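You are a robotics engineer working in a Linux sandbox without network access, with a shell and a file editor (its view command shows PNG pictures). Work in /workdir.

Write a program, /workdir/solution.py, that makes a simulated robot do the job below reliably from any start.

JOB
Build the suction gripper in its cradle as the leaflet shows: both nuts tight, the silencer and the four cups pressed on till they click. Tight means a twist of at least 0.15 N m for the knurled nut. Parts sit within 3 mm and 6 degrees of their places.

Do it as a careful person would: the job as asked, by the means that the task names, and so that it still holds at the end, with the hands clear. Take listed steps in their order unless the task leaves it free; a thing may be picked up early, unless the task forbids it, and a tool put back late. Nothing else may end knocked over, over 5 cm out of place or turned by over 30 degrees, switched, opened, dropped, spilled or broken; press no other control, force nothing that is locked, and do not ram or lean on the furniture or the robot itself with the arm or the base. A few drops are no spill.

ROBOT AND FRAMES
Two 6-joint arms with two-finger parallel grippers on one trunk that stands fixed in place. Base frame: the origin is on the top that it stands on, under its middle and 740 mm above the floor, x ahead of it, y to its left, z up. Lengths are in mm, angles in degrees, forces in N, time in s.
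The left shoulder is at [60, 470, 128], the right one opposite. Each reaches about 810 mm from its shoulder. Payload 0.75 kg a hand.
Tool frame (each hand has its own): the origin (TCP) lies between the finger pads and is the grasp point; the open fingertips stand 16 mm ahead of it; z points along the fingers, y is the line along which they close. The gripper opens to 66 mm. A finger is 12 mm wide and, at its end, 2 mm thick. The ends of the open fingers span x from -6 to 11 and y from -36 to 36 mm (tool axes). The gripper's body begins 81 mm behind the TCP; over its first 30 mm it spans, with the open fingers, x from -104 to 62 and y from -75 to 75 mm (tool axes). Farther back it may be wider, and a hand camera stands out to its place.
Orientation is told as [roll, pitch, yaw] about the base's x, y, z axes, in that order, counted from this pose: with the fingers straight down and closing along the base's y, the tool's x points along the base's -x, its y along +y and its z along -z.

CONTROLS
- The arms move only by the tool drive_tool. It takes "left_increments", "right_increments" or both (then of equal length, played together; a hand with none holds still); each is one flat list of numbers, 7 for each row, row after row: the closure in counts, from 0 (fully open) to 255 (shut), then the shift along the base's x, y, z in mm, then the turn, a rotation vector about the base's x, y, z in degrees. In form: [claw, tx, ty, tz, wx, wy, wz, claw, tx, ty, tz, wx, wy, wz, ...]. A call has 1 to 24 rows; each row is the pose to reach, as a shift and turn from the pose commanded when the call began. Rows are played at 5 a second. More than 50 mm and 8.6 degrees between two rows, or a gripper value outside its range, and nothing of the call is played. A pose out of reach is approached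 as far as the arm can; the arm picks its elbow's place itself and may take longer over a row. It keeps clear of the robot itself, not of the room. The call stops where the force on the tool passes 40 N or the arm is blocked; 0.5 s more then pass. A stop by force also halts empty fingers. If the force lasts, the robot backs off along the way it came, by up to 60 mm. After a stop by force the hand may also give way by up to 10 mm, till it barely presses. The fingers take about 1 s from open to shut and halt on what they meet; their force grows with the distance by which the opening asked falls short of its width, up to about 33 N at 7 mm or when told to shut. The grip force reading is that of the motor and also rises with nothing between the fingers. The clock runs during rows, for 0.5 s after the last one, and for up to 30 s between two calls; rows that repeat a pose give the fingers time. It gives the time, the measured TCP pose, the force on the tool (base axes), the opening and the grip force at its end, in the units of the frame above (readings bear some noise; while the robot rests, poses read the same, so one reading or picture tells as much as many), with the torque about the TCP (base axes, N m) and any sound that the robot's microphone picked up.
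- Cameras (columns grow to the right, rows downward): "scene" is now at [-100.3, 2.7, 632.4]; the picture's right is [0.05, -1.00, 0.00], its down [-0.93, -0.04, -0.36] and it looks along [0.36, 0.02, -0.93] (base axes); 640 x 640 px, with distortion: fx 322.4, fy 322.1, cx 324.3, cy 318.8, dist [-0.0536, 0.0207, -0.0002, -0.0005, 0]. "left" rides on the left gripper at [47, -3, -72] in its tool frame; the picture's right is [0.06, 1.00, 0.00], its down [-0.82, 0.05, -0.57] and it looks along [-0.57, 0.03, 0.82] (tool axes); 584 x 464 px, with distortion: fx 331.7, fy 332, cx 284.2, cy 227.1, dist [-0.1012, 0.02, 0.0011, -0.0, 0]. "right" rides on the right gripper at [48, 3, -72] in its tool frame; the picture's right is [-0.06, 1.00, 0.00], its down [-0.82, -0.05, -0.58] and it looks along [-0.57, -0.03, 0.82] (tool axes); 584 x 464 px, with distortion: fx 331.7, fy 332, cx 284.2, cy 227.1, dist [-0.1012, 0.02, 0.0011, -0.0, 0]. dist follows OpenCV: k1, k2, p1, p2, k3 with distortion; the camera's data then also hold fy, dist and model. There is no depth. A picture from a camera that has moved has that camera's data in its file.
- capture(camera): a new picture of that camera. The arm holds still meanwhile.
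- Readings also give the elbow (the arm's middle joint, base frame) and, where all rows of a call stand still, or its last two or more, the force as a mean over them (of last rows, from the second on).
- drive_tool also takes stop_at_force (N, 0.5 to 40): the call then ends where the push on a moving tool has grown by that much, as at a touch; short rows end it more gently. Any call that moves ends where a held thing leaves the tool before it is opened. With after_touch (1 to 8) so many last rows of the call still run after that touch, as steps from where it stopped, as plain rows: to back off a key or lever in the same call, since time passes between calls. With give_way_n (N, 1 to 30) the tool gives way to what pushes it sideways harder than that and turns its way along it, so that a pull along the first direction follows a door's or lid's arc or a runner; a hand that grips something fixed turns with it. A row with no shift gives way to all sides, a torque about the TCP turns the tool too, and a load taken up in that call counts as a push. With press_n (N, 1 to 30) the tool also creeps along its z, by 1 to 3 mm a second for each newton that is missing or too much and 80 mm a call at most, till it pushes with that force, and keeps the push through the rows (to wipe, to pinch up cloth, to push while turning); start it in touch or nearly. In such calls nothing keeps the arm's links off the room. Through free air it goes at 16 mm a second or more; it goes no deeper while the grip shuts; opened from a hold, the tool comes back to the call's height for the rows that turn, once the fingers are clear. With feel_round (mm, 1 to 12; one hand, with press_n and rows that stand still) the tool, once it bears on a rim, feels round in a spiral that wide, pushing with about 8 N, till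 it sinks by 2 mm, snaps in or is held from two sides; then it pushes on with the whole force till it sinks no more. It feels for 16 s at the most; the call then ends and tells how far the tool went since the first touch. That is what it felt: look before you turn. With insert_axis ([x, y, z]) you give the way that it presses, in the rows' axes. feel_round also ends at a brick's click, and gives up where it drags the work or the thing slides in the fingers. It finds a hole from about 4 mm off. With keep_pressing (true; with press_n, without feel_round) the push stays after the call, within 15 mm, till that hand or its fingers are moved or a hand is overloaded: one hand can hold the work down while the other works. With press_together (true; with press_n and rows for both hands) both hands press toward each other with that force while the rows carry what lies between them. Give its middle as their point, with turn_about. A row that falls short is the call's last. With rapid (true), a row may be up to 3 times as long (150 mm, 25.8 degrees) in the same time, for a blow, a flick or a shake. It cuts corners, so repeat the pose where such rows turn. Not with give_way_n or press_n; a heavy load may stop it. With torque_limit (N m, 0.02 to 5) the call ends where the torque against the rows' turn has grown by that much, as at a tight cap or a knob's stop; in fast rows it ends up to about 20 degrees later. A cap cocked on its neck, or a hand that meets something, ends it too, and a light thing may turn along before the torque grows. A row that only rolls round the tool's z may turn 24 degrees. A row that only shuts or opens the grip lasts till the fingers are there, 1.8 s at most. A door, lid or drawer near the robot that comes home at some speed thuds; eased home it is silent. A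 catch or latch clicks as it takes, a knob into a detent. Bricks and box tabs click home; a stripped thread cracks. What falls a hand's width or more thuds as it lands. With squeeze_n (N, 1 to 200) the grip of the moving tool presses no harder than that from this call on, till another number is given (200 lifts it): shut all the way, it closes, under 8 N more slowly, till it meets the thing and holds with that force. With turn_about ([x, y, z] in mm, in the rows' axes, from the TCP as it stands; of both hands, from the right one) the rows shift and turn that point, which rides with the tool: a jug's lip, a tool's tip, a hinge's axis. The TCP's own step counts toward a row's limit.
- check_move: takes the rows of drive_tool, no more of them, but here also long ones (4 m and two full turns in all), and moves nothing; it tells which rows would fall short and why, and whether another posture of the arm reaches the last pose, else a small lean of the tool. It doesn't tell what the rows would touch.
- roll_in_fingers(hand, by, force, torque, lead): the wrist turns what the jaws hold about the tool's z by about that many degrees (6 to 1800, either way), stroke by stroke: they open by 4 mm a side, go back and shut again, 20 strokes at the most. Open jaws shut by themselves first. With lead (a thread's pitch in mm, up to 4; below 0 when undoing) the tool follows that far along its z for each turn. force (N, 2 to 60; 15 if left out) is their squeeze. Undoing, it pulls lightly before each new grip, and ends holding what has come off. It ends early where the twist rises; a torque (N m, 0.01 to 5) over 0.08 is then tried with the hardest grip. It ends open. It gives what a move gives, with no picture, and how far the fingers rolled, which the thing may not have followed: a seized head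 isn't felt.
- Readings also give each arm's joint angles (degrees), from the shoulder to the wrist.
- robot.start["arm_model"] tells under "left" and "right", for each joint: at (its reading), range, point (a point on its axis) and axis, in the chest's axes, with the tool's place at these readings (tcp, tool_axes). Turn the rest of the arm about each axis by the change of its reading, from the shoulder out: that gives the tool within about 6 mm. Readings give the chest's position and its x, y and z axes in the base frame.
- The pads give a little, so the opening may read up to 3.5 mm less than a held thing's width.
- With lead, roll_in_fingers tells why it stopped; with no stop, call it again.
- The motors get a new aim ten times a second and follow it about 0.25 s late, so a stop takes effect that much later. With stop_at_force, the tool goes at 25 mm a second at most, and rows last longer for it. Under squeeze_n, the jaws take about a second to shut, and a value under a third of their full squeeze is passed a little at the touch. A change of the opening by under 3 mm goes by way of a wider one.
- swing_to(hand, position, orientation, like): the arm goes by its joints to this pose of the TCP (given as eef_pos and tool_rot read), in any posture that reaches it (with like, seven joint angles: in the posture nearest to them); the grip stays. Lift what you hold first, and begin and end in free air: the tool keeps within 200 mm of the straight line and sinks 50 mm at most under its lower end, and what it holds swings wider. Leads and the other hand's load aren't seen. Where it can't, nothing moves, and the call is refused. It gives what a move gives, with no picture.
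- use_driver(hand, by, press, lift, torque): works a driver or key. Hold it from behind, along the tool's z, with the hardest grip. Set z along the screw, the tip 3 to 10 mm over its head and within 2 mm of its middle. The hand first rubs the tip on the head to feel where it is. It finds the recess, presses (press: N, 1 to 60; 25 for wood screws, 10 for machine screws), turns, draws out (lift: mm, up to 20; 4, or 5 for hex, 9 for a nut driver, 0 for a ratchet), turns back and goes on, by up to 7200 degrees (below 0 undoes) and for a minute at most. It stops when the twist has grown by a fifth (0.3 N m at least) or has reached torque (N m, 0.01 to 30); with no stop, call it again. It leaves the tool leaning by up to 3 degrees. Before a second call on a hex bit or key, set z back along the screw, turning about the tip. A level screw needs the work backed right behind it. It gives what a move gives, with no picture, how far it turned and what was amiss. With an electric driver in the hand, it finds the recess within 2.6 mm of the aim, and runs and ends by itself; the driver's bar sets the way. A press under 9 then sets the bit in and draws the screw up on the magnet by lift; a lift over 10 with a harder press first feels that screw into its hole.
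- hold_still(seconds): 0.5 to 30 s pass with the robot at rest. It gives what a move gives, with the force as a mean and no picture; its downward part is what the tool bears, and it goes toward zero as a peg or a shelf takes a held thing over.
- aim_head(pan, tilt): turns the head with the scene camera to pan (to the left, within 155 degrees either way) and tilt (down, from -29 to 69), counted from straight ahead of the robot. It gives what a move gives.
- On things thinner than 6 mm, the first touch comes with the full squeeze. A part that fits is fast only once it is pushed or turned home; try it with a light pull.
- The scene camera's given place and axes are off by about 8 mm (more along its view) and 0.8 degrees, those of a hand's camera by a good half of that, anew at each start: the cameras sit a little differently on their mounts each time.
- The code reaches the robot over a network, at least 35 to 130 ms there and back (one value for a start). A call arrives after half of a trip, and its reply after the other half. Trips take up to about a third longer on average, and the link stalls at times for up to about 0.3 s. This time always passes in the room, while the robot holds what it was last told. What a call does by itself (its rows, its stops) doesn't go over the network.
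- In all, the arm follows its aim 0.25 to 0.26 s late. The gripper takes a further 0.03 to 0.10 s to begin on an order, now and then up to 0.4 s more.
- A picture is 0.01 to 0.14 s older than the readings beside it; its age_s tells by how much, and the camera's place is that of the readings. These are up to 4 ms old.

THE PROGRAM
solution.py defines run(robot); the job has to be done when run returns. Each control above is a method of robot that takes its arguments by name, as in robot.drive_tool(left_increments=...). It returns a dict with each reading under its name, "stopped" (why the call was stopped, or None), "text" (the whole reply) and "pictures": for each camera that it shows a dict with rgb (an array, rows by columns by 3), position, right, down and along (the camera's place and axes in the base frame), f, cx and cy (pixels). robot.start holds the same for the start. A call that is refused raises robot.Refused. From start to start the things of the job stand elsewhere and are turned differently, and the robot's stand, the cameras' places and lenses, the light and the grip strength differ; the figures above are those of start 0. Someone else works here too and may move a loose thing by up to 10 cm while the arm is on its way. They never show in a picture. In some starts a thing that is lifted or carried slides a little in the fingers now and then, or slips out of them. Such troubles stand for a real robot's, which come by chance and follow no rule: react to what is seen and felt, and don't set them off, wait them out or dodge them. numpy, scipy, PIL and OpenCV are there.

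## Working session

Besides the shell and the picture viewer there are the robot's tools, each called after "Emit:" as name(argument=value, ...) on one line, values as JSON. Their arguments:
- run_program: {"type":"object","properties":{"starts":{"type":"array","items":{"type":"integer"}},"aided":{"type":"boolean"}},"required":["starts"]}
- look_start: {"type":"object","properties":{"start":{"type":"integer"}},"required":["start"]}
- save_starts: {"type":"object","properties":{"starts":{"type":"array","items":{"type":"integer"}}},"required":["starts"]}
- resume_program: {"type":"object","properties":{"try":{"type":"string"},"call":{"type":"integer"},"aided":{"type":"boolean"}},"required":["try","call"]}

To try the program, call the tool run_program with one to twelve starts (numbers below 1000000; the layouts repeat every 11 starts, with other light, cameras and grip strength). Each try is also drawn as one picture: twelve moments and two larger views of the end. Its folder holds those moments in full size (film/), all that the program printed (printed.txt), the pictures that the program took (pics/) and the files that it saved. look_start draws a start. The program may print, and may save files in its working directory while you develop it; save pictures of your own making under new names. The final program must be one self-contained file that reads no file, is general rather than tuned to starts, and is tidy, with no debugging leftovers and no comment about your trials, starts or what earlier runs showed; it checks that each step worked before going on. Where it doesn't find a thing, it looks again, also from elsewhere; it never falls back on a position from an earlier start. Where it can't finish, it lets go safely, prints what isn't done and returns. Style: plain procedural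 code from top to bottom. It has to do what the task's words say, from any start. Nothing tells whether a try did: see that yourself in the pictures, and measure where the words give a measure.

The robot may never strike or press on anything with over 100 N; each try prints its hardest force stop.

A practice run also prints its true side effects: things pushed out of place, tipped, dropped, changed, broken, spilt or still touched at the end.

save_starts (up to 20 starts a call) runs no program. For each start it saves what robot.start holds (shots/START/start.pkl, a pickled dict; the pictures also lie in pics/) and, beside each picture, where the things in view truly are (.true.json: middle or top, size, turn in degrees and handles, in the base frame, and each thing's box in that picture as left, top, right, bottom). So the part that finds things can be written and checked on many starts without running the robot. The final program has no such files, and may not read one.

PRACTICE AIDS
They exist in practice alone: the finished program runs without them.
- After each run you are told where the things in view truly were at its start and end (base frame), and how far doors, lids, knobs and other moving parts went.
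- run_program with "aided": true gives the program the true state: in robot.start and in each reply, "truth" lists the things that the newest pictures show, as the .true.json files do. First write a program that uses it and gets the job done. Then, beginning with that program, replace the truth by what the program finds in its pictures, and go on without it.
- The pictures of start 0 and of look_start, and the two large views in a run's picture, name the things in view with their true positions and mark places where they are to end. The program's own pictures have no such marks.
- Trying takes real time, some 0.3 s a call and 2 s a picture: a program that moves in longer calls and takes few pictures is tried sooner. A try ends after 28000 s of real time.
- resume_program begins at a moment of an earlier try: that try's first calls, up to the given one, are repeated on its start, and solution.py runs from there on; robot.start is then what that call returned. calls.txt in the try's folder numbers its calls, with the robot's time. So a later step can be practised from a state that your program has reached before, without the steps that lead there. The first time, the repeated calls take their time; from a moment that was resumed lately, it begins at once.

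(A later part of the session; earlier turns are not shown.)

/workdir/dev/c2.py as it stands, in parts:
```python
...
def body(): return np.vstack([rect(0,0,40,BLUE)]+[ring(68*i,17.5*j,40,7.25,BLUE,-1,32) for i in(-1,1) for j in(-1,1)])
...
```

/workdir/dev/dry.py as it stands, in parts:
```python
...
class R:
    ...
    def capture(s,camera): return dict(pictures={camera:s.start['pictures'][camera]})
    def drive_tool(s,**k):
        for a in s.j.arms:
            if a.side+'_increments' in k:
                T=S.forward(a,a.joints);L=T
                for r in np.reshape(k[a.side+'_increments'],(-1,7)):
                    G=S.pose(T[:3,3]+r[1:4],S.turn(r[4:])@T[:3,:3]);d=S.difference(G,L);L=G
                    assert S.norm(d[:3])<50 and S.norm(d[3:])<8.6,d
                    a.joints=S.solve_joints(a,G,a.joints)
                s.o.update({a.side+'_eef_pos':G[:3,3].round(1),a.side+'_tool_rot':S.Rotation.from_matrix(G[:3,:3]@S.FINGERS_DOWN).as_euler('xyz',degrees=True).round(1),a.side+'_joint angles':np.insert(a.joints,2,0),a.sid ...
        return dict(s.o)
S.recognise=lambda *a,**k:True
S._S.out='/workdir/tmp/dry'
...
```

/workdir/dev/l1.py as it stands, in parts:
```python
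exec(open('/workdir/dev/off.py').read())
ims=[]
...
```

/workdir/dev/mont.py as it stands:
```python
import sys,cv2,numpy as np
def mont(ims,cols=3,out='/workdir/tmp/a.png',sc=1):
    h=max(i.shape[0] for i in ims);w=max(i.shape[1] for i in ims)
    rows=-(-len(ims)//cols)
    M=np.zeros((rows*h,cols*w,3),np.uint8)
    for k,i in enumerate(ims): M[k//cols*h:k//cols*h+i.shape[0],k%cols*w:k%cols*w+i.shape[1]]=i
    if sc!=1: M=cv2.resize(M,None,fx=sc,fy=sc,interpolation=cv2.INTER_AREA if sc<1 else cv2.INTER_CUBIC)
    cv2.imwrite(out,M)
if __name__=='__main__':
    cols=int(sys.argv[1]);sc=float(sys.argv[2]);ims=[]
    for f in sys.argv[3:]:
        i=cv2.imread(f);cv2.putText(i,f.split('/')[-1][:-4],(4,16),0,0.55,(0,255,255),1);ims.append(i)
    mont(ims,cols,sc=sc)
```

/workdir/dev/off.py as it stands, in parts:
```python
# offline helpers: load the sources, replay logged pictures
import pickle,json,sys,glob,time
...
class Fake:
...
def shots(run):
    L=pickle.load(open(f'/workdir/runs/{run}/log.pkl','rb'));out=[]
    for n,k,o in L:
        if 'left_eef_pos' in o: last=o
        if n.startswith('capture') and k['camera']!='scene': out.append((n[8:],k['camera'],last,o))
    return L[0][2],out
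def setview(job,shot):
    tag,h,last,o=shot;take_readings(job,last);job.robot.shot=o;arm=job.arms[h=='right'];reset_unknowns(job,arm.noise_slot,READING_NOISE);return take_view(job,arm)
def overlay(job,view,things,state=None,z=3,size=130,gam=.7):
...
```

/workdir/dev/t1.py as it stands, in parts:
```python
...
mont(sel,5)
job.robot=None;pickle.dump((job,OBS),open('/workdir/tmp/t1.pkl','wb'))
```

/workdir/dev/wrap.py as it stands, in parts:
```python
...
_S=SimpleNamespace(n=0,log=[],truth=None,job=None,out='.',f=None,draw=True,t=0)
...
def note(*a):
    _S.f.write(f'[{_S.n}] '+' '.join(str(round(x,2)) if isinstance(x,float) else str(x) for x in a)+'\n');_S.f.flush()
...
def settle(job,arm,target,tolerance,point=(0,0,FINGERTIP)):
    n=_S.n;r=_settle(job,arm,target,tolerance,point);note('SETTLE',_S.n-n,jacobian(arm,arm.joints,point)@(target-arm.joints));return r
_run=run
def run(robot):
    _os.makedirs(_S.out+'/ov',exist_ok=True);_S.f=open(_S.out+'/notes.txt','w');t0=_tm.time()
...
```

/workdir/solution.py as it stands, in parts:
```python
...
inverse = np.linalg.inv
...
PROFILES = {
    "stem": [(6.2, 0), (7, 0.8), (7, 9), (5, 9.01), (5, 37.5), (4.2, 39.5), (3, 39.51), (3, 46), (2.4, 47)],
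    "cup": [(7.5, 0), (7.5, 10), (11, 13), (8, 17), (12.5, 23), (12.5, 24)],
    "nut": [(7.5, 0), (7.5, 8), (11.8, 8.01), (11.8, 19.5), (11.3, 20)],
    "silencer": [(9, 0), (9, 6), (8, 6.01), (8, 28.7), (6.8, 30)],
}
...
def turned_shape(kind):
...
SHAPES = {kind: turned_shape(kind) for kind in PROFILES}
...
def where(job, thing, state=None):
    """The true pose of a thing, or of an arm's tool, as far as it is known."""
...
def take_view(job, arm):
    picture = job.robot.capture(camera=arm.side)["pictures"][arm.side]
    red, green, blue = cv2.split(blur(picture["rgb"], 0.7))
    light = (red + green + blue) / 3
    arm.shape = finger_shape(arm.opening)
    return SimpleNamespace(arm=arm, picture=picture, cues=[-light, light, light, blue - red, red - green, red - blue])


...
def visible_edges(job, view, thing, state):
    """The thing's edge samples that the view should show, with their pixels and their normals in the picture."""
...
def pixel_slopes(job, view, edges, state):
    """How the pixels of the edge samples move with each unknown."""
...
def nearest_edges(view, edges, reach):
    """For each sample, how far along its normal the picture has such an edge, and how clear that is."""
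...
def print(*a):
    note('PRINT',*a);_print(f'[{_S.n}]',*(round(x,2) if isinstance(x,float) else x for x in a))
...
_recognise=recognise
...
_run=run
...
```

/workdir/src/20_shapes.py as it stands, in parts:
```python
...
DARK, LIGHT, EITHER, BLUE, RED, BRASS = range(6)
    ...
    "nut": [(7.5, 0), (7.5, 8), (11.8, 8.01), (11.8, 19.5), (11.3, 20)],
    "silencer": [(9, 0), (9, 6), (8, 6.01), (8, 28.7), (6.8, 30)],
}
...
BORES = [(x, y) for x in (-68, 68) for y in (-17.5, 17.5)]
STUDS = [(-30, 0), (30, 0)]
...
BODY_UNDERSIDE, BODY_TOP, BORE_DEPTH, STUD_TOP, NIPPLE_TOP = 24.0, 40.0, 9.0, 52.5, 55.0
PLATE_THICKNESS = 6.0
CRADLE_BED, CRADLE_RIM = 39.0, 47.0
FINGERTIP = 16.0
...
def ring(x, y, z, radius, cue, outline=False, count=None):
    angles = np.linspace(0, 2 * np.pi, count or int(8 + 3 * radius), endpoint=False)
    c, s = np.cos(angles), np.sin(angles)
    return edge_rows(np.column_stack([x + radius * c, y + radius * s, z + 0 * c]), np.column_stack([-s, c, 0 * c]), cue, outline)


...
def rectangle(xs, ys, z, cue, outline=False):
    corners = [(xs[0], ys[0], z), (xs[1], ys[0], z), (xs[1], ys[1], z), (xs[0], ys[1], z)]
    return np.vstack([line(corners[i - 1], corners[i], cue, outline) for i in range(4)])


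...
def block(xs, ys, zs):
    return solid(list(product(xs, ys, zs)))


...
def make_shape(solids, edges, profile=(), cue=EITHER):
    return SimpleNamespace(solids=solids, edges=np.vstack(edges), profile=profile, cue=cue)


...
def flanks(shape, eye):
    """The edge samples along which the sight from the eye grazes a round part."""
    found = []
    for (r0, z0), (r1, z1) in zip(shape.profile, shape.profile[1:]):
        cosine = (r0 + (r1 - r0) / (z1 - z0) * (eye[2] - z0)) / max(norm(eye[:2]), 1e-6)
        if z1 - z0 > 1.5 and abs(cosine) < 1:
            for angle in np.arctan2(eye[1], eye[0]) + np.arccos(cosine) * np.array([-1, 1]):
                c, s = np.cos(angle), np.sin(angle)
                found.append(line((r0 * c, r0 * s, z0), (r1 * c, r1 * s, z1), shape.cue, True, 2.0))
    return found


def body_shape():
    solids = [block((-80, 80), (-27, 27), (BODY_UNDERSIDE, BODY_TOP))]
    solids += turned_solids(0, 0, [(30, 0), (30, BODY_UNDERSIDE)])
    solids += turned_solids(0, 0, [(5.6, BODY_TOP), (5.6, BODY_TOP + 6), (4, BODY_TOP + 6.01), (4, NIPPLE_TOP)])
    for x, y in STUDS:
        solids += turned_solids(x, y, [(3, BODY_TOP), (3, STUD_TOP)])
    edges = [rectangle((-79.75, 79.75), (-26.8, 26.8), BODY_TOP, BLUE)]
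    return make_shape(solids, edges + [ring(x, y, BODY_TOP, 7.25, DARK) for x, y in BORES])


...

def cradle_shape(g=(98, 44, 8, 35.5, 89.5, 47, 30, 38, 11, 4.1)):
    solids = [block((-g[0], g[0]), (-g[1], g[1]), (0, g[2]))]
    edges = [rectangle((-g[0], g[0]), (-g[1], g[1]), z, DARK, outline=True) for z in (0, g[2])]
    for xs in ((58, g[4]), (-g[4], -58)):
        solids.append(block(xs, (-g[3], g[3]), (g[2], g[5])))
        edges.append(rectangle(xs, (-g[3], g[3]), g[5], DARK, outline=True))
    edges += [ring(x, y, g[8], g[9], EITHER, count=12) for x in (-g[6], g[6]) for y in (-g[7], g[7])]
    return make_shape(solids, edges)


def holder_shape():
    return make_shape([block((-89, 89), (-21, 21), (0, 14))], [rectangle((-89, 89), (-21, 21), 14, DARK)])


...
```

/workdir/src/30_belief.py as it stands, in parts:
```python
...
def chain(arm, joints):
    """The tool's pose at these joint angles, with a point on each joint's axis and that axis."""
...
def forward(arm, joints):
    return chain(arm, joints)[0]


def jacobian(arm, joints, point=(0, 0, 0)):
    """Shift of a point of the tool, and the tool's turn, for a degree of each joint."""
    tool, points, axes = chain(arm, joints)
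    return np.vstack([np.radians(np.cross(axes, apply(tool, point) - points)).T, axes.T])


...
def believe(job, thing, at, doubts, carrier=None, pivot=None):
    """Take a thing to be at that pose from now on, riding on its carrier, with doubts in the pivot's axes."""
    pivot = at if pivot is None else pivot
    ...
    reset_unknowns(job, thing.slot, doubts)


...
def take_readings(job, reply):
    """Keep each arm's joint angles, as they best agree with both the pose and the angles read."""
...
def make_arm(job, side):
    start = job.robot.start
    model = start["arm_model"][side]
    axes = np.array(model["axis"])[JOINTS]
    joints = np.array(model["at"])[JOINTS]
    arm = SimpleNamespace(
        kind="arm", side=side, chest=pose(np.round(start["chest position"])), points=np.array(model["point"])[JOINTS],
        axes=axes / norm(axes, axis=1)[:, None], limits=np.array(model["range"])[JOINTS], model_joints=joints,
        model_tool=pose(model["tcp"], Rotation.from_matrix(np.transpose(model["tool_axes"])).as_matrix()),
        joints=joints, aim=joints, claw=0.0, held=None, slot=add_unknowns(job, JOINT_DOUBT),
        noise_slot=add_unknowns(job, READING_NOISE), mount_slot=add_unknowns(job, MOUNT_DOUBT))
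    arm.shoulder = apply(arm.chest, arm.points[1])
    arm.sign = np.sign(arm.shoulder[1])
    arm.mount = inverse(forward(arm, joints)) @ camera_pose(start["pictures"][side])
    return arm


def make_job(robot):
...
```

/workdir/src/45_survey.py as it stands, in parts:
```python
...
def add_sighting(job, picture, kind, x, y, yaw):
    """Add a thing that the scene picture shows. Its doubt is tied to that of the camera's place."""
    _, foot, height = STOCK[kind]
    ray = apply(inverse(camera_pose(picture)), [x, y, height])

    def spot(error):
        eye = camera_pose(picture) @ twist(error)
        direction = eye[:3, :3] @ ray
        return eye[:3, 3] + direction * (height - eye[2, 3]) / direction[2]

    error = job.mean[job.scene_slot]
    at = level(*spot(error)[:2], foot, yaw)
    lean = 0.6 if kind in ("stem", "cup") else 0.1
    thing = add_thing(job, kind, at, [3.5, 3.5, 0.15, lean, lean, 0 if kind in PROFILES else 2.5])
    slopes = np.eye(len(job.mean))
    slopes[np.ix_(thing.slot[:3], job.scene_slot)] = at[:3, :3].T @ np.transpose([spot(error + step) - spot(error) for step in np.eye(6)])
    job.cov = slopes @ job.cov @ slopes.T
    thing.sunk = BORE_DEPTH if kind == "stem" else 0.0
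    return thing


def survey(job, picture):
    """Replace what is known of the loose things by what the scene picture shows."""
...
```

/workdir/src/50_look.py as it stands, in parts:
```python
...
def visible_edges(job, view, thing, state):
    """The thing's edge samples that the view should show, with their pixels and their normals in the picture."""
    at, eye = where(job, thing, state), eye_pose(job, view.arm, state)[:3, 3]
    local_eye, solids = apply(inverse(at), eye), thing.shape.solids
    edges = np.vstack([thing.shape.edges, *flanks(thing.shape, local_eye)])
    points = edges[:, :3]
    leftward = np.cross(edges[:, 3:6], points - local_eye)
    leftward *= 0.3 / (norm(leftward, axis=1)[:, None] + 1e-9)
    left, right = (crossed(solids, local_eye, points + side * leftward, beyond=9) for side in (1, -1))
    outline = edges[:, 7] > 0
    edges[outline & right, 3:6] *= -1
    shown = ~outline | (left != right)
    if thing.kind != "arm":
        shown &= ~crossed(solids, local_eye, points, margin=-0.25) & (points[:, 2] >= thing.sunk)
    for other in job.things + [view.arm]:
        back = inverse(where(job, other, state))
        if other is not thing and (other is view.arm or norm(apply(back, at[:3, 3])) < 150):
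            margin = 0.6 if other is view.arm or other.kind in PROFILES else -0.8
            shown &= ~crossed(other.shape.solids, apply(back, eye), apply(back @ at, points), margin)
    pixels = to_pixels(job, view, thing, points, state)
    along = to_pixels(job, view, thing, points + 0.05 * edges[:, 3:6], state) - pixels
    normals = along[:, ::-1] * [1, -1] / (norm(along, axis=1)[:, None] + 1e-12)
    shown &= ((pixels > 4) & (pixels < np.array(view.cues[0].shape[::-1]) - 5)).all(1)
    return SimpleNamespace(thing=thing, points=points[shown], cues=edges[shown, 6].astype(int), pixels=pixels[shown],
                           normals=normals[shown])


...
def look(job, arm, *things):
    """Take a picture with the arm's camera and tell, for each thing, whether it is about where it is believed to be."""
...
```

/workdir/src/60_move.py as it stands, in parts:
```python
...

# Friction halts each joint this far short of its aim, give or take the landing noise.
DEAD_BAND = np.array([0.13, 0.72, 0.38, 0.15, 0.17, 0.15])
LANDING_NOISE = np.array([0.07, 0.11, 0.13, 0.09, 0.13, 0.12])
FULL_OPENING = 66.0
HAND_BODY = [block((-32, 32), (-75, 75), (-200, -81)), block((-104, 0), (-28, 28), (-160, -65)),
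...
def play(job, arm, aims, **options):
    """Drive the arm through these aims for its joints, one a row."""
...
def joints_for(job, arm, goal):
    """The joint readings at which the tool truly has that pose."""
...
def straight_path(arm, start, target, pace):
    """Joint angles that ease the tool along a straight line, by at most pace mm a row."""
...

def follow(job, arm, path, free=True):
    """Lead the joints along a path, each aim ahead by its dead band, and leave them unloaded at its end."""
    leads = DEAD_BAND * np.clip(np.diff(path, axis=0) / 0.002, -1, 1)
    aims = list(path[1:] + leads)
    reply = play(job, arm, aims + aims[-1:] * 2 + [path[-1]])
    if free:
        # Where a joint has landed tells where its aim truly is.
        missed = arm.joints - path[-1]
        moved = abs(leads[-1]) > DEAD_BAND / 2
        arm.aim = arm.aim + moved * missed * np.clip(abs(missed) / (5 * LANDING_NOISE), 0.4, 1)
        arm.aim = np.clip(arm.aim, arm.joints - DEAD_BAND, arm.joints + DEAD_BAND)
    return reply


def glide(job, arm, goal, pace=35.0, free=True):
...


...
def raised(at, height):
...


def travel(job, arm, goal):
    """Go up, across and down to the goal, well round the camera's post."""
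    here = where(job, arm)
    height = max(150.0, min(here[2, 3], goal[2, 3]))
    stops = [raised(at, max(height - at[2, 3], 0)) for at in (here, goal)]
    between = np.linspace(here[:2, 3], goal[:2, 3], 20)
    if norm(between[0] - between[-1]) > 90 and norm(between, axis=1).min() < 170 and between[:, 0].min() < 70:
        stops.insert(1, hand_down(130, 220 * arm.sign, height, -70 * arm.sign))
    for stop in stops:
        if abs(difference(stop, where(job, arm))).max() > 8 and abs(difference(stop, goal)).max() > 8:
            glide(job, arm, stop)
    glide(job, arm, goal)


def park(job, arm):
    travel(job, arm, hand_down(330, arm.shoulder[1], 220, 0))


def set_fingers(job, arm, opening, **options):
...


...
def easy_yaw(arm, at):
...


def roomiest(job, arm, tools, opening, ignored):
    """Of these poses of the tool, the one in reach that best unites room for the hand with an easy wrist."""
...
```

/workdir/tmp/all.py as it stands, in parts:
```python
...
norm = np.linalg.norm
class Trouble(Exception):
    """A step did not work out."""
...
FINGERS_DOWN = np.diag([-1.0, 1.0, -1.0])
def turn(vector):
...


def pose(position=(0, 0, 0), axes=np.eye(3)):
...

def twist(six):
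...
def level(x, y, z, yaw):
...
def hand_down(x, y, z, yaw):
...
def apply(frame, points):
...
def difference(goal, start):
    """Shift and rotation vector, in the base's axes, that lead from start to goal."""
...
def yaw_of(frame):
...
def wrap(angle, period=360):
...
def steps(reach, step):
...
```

View /workdir/tmp/a.png

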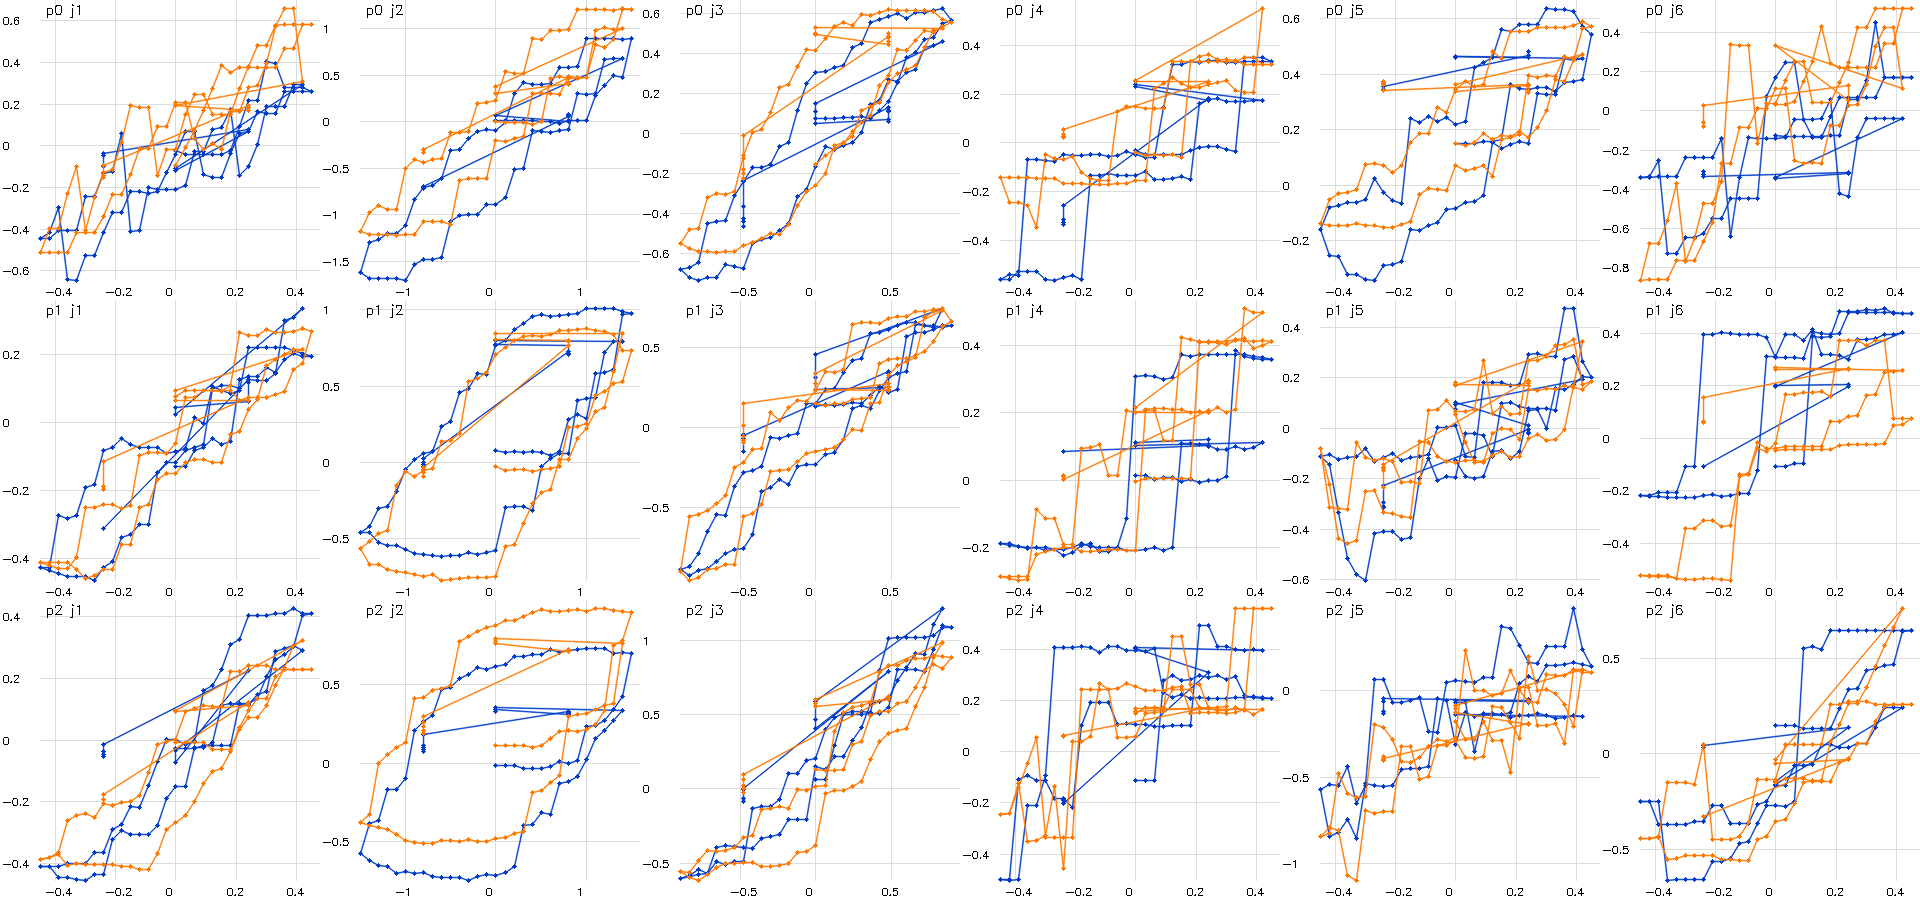

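```bash
cd /workdir/dev; cat > replay.py <<'E'
# replays a logged try and keeps a snapshot of the belief before and after each recognise call
import sys,pickle,importlib.util,copy,cv2,os
def replay(run):
    d=f'/workdir/runs/{run}'
    if os.path.exists(f'/workdir/tmp/snap_{run}.pkl'): return pickle.load(open(f'/workdir/tmp/snap_{run}.pkl','rb'))
    sp=importlib.util.spec_from_file_location('S',d+'/solution.py');S=importlib.util.module_from_spec(sp);sp.loader.exec_module(S)
    start,log=pickle.load(open(d+'/log.pkl','rb'));snaps=[]
    class End(BaseException): pass
    class R:
        class Refused(Exception): pass
        i=0
        def __getattr__(s,name):
            def f(**k):
                if s.i>=len(log) or log[s.i][0]!=name: raise End()
                o=log[s.i][2];s.i+=1
                if isinstance(o,str): raise s.Refused(o)
                if name=='capture': R.pic=o
                return {**o,'pictures':{n:{**p,'rgb':cv2.imdecode(p['rgb'],1)} for n,p in o['pictures'].items()}}
            return f
    r=R();r.start=start
    def rec(job,view,thing,*a,**k):
        rb=job.robot;job.robot=None;memo={id(t.shape):None for t in job.things+[view.arm]};memo={k:0 for k in memo};memo[id(job.fixtures)]=0
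        j,arm,th=copy.deepcopy((job,view.arm,thing),memo);job.robot=rb
        ok=S._recognise(job,view,thing,*a,**k)
        snaps.append(dict(n=r.i,job=j,arm=arm,thing=th,ok=ok,after=job.mean.copy(),reply=R.pic,run=run));return ok
    S.recognise=rec;S.note=lambda *a:0;S.print=lambda *a:0
    try: S._run(r)
    except (End,Exception) as e: print('replay ended',r.i,'of',len(log),repr(e))
    pickle.dump(snaps,open(f'/workdir/tmp/snap_{run}.pkl','wb'));return snaps
E
cat >> off.py <<'E'
from replay import replay
def revive(s):
    job=s['job']
    for t in job.things+[s['thing']]:
        if t.kind!='arm': t.shape=SHAPES[t.kind]
    job.robot=Fake(None);job.robot.shot={'pictures':{n:{**p,'rgb':cv2.imdecode(p['rgb'],1)} for n,p in s['reply']['pictures'].items()}}
    return job,take_view(job,s['arm']),s['thing']
def fitshape(obs,make,p0,prior,rounds=3,names=None,reach0=4):
    """obs: (job,view,thing,state). Fits shape parameters with a small free pose per view."""
    from scipy.spatial import cKDTree
    p=np.array(p0,float);prior=np.array(prior,float)*np.ones(len(p));states=[o[3].copy() for o in obs]
    for reach in np.geomspace(reach0,2,rounds):
        H=np.diag(1/prior**2);g=H@(p0-p);sh=make(p);shs=[make(p+.04*e) for e in np.eye(len(p))];ms=[];back=[]
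        for (job,view,th,s0),st in zip(obs,states):
            th.shape=sh;e=visible_edges(job,view,th,st)
            if len(e.cues)<10: back.append(None);continue
            off,cl=nearest_edges(view,e,reach);A=[]
            for s in shs:
                th.shape=s;f=visible_edges(job,view,th,st);dd,ii=cKDTree(f.points).query(e.points)
                A.append(np.where(dd<.12,((f.pixels[ii]-e.pixels)*e.normals).sum(1)/.04,0))
            th.shape=sh;A=np.array(A).T;B=np.einsum('nc,nck->nk',e.normals,pixel_slopes(job,view,e,st))[:,th.slot]
            w=cl/(1+(off/(reach/3))**2)*2;P=np.diag(1/np.array([.4,.4,.15,.2,.2,.4] if th.carrier is None else [.4,.4,.25,.6,.8,.4])**2)
            Hb=B.T*w@B+P;gb=B.T*w@off+P@(s0-st)[th.slot];C=A.T*w@B
            H+=A.T*w@A-C@np.linalg.solve(Hb,C.T);g+=A.T*w@off-C@np.linalg.solve(Hb,gb);back.append((Hb,gb,C));ms.append(np.mean((abs(off)<.7)&(cl>.2)))
        d=np.linalg.solve(H,g);p+=d
        for o,st,b in zip(obs,states,back):
            if b: st[o[2].slot]+=np.linalg.solve(b[0],b[1]-b[2].T@d)
        print(p,'met',np.mean(ms).round(2))
    print('sd',np.sqrt(np.diag(inverse(H))));sh=make(p)
    for o in obs: o[2].shape=sh
    return p,[overlay(o[0],o[1],[o[2]],st) for o,st in zip(obs,states)]
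E
cat > f2.py <<'E'
exec(open('/workdir/dev/off.py').read())
SN=replay('009_start7')
def getobs(kind): return [(*revive(s),s['after']) for s in SN if s['thing'].kind==kind and s['ok']]
job,OBS=pickle.load(open('/workdir/tmp/t1.pkl','rb'))
import copy
def old(kind):
    out=[]
    for sh,th in OBS:
        if th.kind==kind:
            j,t=copy.deepcopy((job,th));j.robot=Fake(None)
            for u in j.things: u.shape=SHAPES[u.kind];u.sunk=9 if u.kind=='stem' else 0
            v=setview(j,sh);out.append((j,v,t,j.mean.copy()))
    return out
def prof(kind,f):
    def make(p): PROFILES[kind]=f(*p);return turned_shape(kind)
    return make
ims=[]
o=getobs('stem')+old('stem')[:10];print(len(o))
p,I=fitshape(o,prof('stem',lambda r0,z0,r1,z1,r2,z2,r3,z3,r4,z4,r5,z5:[(r0,0),(r1,z0),(r1,9),(r2,9.01),(r2,z2),(r3,z3),(r4,z3+.01),(r4,z4),(r5,z5)]),[6.2,.8,7,9,5,37,4,39.5,3,46,2.4,47],.7,5);ims+=[I[1],I[3],I[7],I[-3],I[-4]]
o=old('cup');print(len(o))
p,I=fitshape(o,prof('cup',lambda r0,z0,r1,z1,r2,z2,r3,z3,z4:[(r0,0),(r0,z0),(r1,z1),(r2,z2),(r3,z3),(r3,z4)]),[7.5,10,11,13,8,17,12.5,23,24],1,4);ims+=[I[1],I[-1]]
o=old('nut');print(len(o))
p,I=fitshape(o,prof('nut',lambda r0,z0,r1,z1:[(r0,0),(r0,z0),(r1,z0+.01),(r1,z1)]),[7.5,8,11.8,20],1,4);ims+=[I[-1],I[2]]
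o=old('silencer');ims+=[overlay(a,b,[c]) for a,b,c,d in o[:2]]
o=getobs('cradle')[:3]+old('cradle');print(len(o))
p,I=fitshape(o,cradle_shape,[98,44,8,35.5,89.5,45,30,38,11,4.1],2,5,reach0=5);ims+=I[:4]
mont(ims,5)
E
python3 f2.py
```

```text
replay ended 176 of 176 Trouble("a place is out of the arm's reach")
30
[ 6.2  -0.36  7.09  9.    4.95 37.13  4.15 40.2   3.01 45.73  2.53 46.57] met 0.53
[ 6.2   0.8   7.13  9.    4.93 37.1   4.24 40.16  3.   45.72  2.62 46.41] met 0.71
[ 6.2  -0.28  7.14  9.    4.92 37.02  4.3  40.06  3.03 45.72  2.71 46.29] met 0.78
[ 6.2   0.8   7.15  9.    4.91 36.97  4.25 40.12  2.99 45.83  2.77 46.24] met 0.81
[ 6.2  -0.02  7.14  9.    4.91 36.92  4.31 40.08  3.02 45.84  2.83 46.16] met 0.78
sd [0.7  0.33 0.02 0.7  0.01 0.13 0.03 0.13 0.03 0.09 0.03 0.11]
18
[ 7.81 10.   10.97 13.22  7.3  17.79 12.53 23.47 23.73] met 0.28
[ 7.94  9.77 11.02 13.28  7.55 17.86 12.59 23.6  23.63] met 0.79
[ 7.97  9.83 11.07 13.37  7.65 17.74 12.61 23.62 23.65] met 0.97
[ 7.99  9.73 11.08 13.41  7.67 17.55 12.61 23.61 23.69] met 0.97
sd [0.03 0.81 0.03 0.08 0.71 0.78 0.02 0.06 0.06]
10
[ 7.37  8.62 11.73 19.61] met 0.19
[ 7.48  9.43 11.75 19.4 ] met 0.56
[ 7.54 10.12 11.8  19.3 ] met 0.82
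[ 7.55 10.33 11.82 19.25] met 0.9
sd [0.05 0.11 0.02 0.07]
16
[99.03 44.68  7.4  35.86 89.95 43.94 29.98 37.57 11.21  3.73] met 0.49
[99.28 44.79  7.22 35.89 89.96 43.72 29.97 37.33 11.33  3.75] met 0.78
[99.36 44.81  7.15 35.9  89.95 43.68 29.97 37.22 11.41  3.82] met 0.87
[99.36 44.81  7.17 35.88 89.92 43.72 29.99 37.18 11.53  3.89] met 0.89
[99.33 44.79  7.21 35.87 89.9  43.75 30.01 37.16 11.66  3.94] met 0.91
sd [0.1  0.05 0.15 0.06 0.1  0.11 0.05 0.05 0.1  0.03]
```

View /workdir/tmp/a.png

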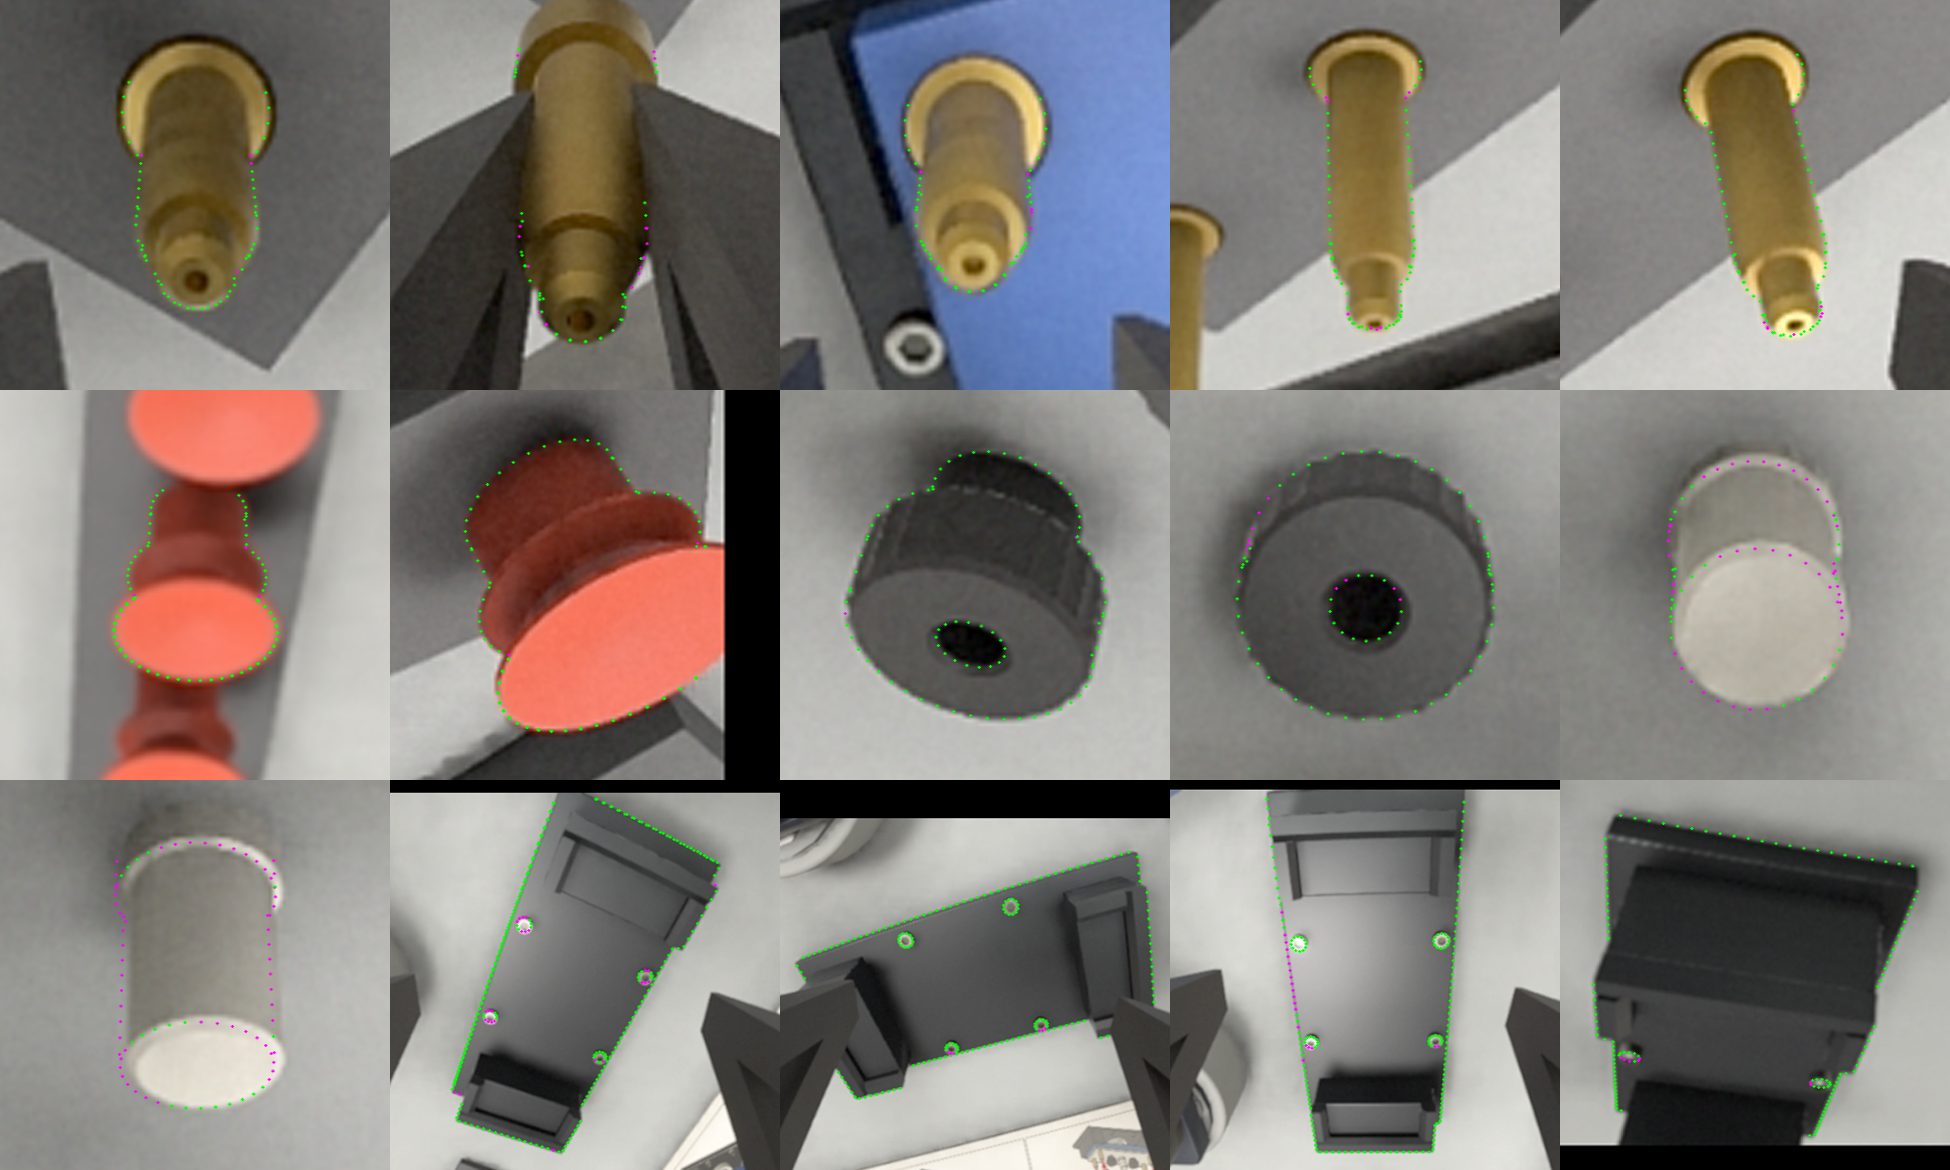

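```bash
cd /workdir; python3 - <<'E'
import re
p='src/20_shapes.py';s=open(p).read()
s=re.sub(r'"stem": \[.*\],','"stem": [(6.5, 0), (7, 0.5), (7, 8.8), (7, 9), (5, 9), (5, 37), (4.2, 40), (3, 40), (3, 45), (2.3, 47)],',s,1)
s=re.sub(r'"cup": \[.*\],','"cup": [(8, 0), (8, 9.7), (11, 13.4), (7.7, 17.5), (12.5, 23.5), (12.5, 23.9)],',s,1)
s=re.sub(r'"nut": \[.*\],','"nut": [(7.5, 0), (7.5, 10.2), (11.8, 10.2), (11.8, 19.2), (11.1, 20)],',s,1)
s=s.replace('(8, 6.01)','(8, 6)').replace('BODY_TOP + 6.01','BODY_TOP + 6')
s=s.replace('(r1 - r0) / (z1 - z0) *','(r1 - r0) / max(z1 - z0, 1) *')
s=s.replace('CRADLE_BED, CRADLE_RIM = 39.0, 47.0','CRADLE_BED, CRADLE_RIM = 36.0, 44.0')
a=s.index('def cradle_shape');b=s.index('def holder_shape')
s=s[:a]+'''def cradle_shape():
    solids = [block((-99.4, 99.4), (-44.8, 44.8), (0, 7.3))]
    edges = [rectangle((-99.4, 99.4), (-44.8, 44.8), z, DARK, outline=True) for z in (0, 7.3)]
    for xs in ((58, 89.9), (-89.9, -58)):
        solids.append(block(xs, (-35.9, 35.9), (7.3, CRADLE_RIM)))
        edges.append(rectangle(xs, (-35.9, 35.9), CRADLE_RIM, DARK, outline=True))
    return make_shape(solids, edges + [ring(x, y, 11.8, 4, LIGHT, count=12) for x in (-30, 30) for y in (-37.1, 37.1)])


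'''+s[b:]
open(p,'w').write(s)
p='src/50_look.py';s=open(p).read()
s=s.replace('''    local_eye, solids = apply(inverse(at), eye), thing.shape.solids
    edges = np.vstack([thing.shape.edges, *flanks(thing.shape, local_eye)])
''','''    local_eye, solids = apply(inverse(at), eye), [body for body in thing.shape.solids if body.centre[2] > thing.sunk]
    edges = np.vstack([thing.shape.edges, *flanks(thing.shape, local_eye)])
    edges = edges[edges[:, 2] >= thing.sunk]
''').replace(' & (points[:, 2] >= thing.sunk)','')
open(p,'w').write(s)
p='src/30_belief.py';s=open(p).read()
s=s.replace('claw=0.0, held=None,','claw=0.0, held=None, sunk=-np.inf,')
open(p,'w').write(s)
p='src/45_survey.py';s=open(p).read()
s=s.replace('thing.sunk = BORE_DEPTH if','thing.sunk = BORE_DEPTH - 0.25 if')
open(p,'w').write(s)
p='src/60_move.py';s=open(p).read()
s=s.replace('''# Friction halts each joint this far short of its aim, give or take the landing noise.
DEAD_BAND = np.array([0.13, 0.72, 0.38, 0.15, 0.17, 0.15])
''','')
s=s.replace('''def follow(''','''def dead_band(arm, joints):
    """How far short of its aim friction halts each joint; the shoulder's grows with its load."""
    reach = norm(chain(arm, joints)[1][4, :2] - arm.shoulder[:2])
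    return np.array([0.08, 0.15 + 0.0014 * reach, 0.25, 0.1, 0.1, 0.1])


def follow(''')
s=s.replace('''    leads = DEAD_BAND *''','''    band = dead_band(arm, path[-1])
    leads = band *''').replace('DEAD_BAND','band').replace('(5 * LANDING_NOISE), 0.4','(6 * LANDING_NOISE), 0.35')
a=s.index('def travel');b=s.index('def park')
s=s[:a]+'''def heights(job, thing):
    return apply(where(job, thing), np.vstack([body.corners for body in thing.shape.solids]))[:, 2]


def within_reach(arm, goal):
    """The pose drawn in toward the shoulder till the elbow need not be quite straight."""
    wrist = apply(goal, (0, 0, -HAND_LENGTH)) - arm.shoulder
    excess = max(1 - np.sqrt(ARM_LENGTH ** 2 - wrist[2] ** 2) / norm(wrist[:2]), 0)
    return pose(-excess * wrist * [1, 1, 0]) @ goal


def travel(job, arm, goal):
    """Go up, across and down to the goal, over all things and well round the camera's post."""
    here = where(job, arm)
    hanging = max(FINGERTIP, here[2, 3] - heights(job, arm.held).min()) if arm.held else FINGERTIP
    height = max(heights(job, thing).max() for thing in job.things if thing is not arm.held) + hanging + 20
    stops = [within_reach(arm, raised(at, max(height - at[2, 3], 0))) for at in (here, goal)]
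    between = np.linspace(here[:2, 3], goal[:2, 3], 20)
    if norm(between[0] - between[-1]) > 90 and norm(between, axis=1).min() < 170 and between[:, 0].min() < 70:
        halfway = forward(arm, (arm.joints + joints_for(job, arm, goal)) / 2)
        stops.insert(1, pose((130, 220 * arm.sign, max(height, halfway[2, 3])), halfway[:3, :3]))
    for stop in stops:
        if abs(difference(stop, where(job, arm))).max() > 8 and abs(difference(stop, goal)).max() > 8:
            glide(job, arm, stop)
    glide(job, arm, goal)


'''+s[b:]
s=s.replace('FULL_OPENING = 66.0','FULL_OPENING, HAND_LENGTH, ARM_LENGTH = 66.0, 200.0, 596.0')
open(p,'w').write(s)
E
cat > src/70_task.py <<'E'
# ---------------------------------------------------------------- the job

# For each part: its height, the height of the fingertips over its foot, its width there, and how far it slides onto its seat.
PARTS = {"body": (55, 27, 54, 8), "stem": (47, 20, 10, 9), "plate": (6, 1, 54, 31), "nut": (20, 9, 24, 6),
         "silencer": (30, 12, 16, 9), "cup": (24, 10, 24, 7)}
PARTS = {kind: SimpleNamespace(height=a, tips=b, width=c, depth=d) for kind, (a, b, c, d) in PARTS.items()}
TIP_MIDDLE = 3.9


def loose(job, kind):
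    return [thing for thing in job.things if thing.kind == kind and not thing.fitted]


def arm_for(job, thing):
    return min(job.arms, key=lambda arm: norm(arm.shoulder - where(job, thing)[:3, 3]))


def reach_to(arm, at):
    return norm(at[:2, 3] - arm.shoulder[:2])


def grips_on(arm, kind, at, lean):
    """The poses of the tool in which it can hold a part that stands at that pose."""
    easy = easy_yaw(arm, at)
    yaws = easy + steps(135, 15) if kind in PROFILES else [easy + wrap(yaw_of(at) - easy, 180)]
    to_tips = twist([0, 0, 0, 0, -lean, 0]) @ pose((0 if kind == "nut" else -TIP_MIDDLE, 0, -FINGERTIP))
    return [hand_down(*apply(at, (0, 0, PARTS[kind].tips)), yaw) @ to_tips for yaw in yaws]


def study(job, arm, thing):
    """Look at a long thing from several sides, which also shows how the arm's readings are off."""
    for ahead, height, swing in ((55, 170, 10), (40, 150, 60), (50, 150, -15)):
        at = where(job, thing)
        yaw = easy_yaw(arm, at) + swing * arm.sign
        travel(job, arm, hand_down(*at[:2, 3], height, yaw) @ pose((ahead, 0, 0)))
        if not look(job, arm, arm, thing)[1]:
            raise Trouble(f"the {thing.kind} is not where it was seen")


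def fetch(job, arm, thing, lean):
    part = PARTS[thing.kind]
    opening = min(part.width + 14, FULL_OPENING)
    arm.claw = 0
    for height in (75, 10):
        grip = roomiest(job, arm, grips_on(arm, thing.kind, where(job, thing), lean), opening, thing)
        hover = raised(grip, part.height - part.tips + 10)
        (travel if height > 50 else glide)(job, arm, hover @ pose((0, 0, 10 - height)))
        if not look(job, arm, arm, thing)[1]:
            raise Trouble(f"the {thing.kind} is not where it was seen")
        arm.claw = 255 * (1 - opening / FULL_OPENING)
    grip = min(grips_on(arm, thing.kind, where(job, thing), lean), key=lambda tool: norm(difference(tool, grip)))
    glide(job, arm, grip, 8)
    settle(job, arm, joints_for(job, arm, grip), [0.7, 0.7, 0.7, 0.6, 0.6, 1])
    look(job, arm, thing)
    before = where(job, thing)
    set_fingers(job, arm, 0)
    tool = where(job, arm)
    local = inverse(tool) @ before
    tips = apply(local, (0, 0, part.tips))
    pitch = np.degrees(np.arctan2(-local[0, 2], -local[2, 2]))
    at = tool @ twist([tips[0], 0, tips[2], 0, pitch, 0]) @ pose(axes=FINGERS_DOWN) @ pose((0, 0, -part.tips))
    believe(job, thing, at, [0.5, 0.4, 0.5, 0.7, 2, 0 if thing.kind in PROFILES else 1], arm, at @ pose((0, 0, part.tips)))
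    arm.held, thing.sunk = thing, 0
    glide(job, arm, raised(tool, 14), 3)
    glide(job, arm, raised(tool, 70))
    look(job, arm, thing)


def seat_pose(job, arm, carrier, seat):
    """The pose of the tool that puts the held part on its seat with the least turn."""
    thing, at = arm.held, where(job, carrier) @ pose(seat)
    now = where(job, thing)
    spin = wrap(yaw_of(now) - yaw_of(at))
    spin = spin if thing.kind in PROFILES else 180 * round(spin / 180)
    return at @ level(0, 0, 0, spin) @ inverse(now) @ where(job, arm)


def height_over(job, thing, carrier, seat):
    return (inverse(where(job, carrier) @ pose(seat)) @ where(job, thing))[2, 3]


def present(job, arm, carrier, seat, lean):
    thing = arm.held
    part = PARTS[thing.kind]
    grips = grips_on(arm, thing.kind, where(job, carrier) @ pose(seat), lean)
    grip = roomiest(job, arm, grips, part.width + 10, thing)
    travel(job, arm, within_reach(arm, raised(grip, part.depth + 20)))
    look(job, arm, thing, carrier)
    mouth = joints_for(job, arm, raised(seat_pose(job, arm, carrier, seat), part.depth))
    foot = (inverse(where(job, arm)) @ where(job, thing))[:3, 3]
    up = np.eye(6)[1] / jacobian(arm, mouth, foot)[2, 1]
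    follow(job, arm, straight_path(arm, arm.joints, mouth + 11 * up, 4))
    follow(job, arm, straight_path(arm, arm.joints, mouth + 3.5 * up, 4))
    settle(job, arm, mouth + 3.5 * up, [0.35, 0.35, 1.2, 0.8, 0.8, 3 if thing.kind in PROFILES else 0.3], foot)
    look(job, arm, thing)
    left = height_over(job, thing, carrier, seat) - part.depth
    follow(job, arm, np.linspace(arm.joints, arm.joints - (left + 5) * up, 8), free=False)
    return part.depth - height_over(job, thing, carrier, seat)


def let_go(job, arm, carrier, seat):
    thing = arm.held
    play(job, arm, [arm.joints] * 2)
    set_fingers(job, arm, min(PARTS[thing.kind].width + 10, FULL_OPENING))
    believe(job, thing, where(job, carrier) @ pose(seat), [0.4, 0.4, 0.3, 0.5, 0.5, 0 if thing.kind in PROFILES else 0.3], carrier)
    arm.held, thing.fitted, thing.sunk = None, True, BORE_DEPTH - 0.25 if thing.kind == "stem" else 0.0
    glide(job, arm, within_reach(arm, raised(where(job, arm), 40)), 10)
    look(job, arm, thing)


def fit_part(job, kind, carrier, seats):
    arm = arm_for(job, loose(job, kind)[0])
    thing = max(loose(job, kind), key=lambda thing: reach_to(arm, where(job, thing)))
    for other in job.arms:
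        if other is not arm and abs(other.joints[0]) > 5:
            park(job, other)
    if not arm.studied:
        if kind == "body":
            study(job, arm, thing)
        study(job, arm, carrier)
        arm.studied = True
    seat = max(seats, key=lambda seat: reach_to(arm, where(job, carrier) @ pose(seat)))
    lean = 22 if kind != "nut" and reach_to(arm, where(job, carrier) @ pose(seat)) > 540 else 0
    fetch(job, arm, thing, lean)
    print(kind, "sank", present(job, arm, carrier, seat, lean))
    if kind == "nut":
        for _ in range(4):
            reply = job.robot.roll_in_fingers(hand=arm.side, by=1080, lead=1, torque=0.25)
            print(reply["text"])
            take_readings(job, reply)
            arm.aim = arm.joints
            if reply["stopped"]:
                break
        arm.claw = 255 * (1 - arm.opening / FULL_OPENING)
    else:
        goal = seat_pose(job, arm, carrier, seat)
        glide(job, arm, raised(goal, -2), 2, free=False)
        print("left", height_over(job, thing, carrier, seat))
        if kind in ("cup", "silencer"):
            for over in (5, 8, 11, 14, 17):
                reply = play(job, arm, [joints_for(job, arm, raised(goal, -over - 5))] * 3)
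                print("left", height_over(job, thing, carrier, seat), arm.force, reply.get("sound"))
                if "click" in reply["text"]:
                    print(reply["text"])
                    break
    let_go(job, arm, carrier, seat)
    seats.remove(seat)


def build(job):
    for kind, carrier, seats in job.steps:
        while seats:
            fit_part(job, kind, next(thing for thing in job.things if thing.kind == carrier), seats)
    for arm in job.arms:
        park(job, arm)


def run(robot):
    job = make_job(robot)
    survey(job, robot.start["pictures"]["scene"])
    for arm in job.arms:
        park(job, arm)
        look(job, arm, arm)
        arm.studied = False
    plate_top = BODY_TOP + PLATE_THICKNESS
    job.steps = [("body", "cradle", [(0, 0, CRADLE_BED - BODY_UNDERSIDE)]),
                 ("stem", "body", [(x, y, BODY_TOP - BORE_DEPTH) for x, y in BORES]),
                 ("plate", "body", [(0, 0, BODY_TOP)]),
                 ("nut", "body", [(x, y, plate_top) for x, y in STUDS]),
                 ("silencer", "body", [(0, 0, plate_top)]),
                 ("cup", "body", [(x, y, BODY_TOP - BORE_DEPTH + 40) for x, y in BORES])]
    build(job)
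E
python3 - <<'E'
p='/workdir/dev/wrap.py';s=open(p).read()
s=s.replace('''_run=run
''','''_fit_part=fit_part
def fit_part(job,kind,*a):
    r=job.robot;job.robot=None;_pk.dump(job,open(f'{_S.out}/ck_{_S.n:04d}_{kind}.pkl','wb'));job.robot=r
    note('STEP',kind);return _fit_part(job,kind,*a)
_run=run
''')
open(p,'w').write(s)
p='/workdir/dev/replay.py';s=open(p).read()
s=s.replace("S.recognise=rec;","S._S.out='/workdir/tmp/dry';S.recognise=rec;")
open(p,'w').write(s)
p='/workdir/dev/dry.py';s=open(p).read()
s=s.replace("    def drive_tool","    def roll_in_fingers(s,**k): return dict(s.o,text='',stopped='x')\n    def drive_tool").replace("return dict(s.o)\n","return dict(s.o,text='click')\n")
open(p,'w').write(s)
E
dev/mk.sh; python3 dev/dry.py "[7]" | tail -3
```

```text
[355] left -10.01 [ 0.4  0.2 -0.4] None
[355] click
calls 362 robot s 0.0 real s 12<stdin>:3: DeprecationWarning: 'count' is passed as positional argument
<stdin>:4: DeprecationWarning: 'count' is passed as positional argument
<stdin>:5: DeprecationWarning: 'count' is passed as positional argument
```

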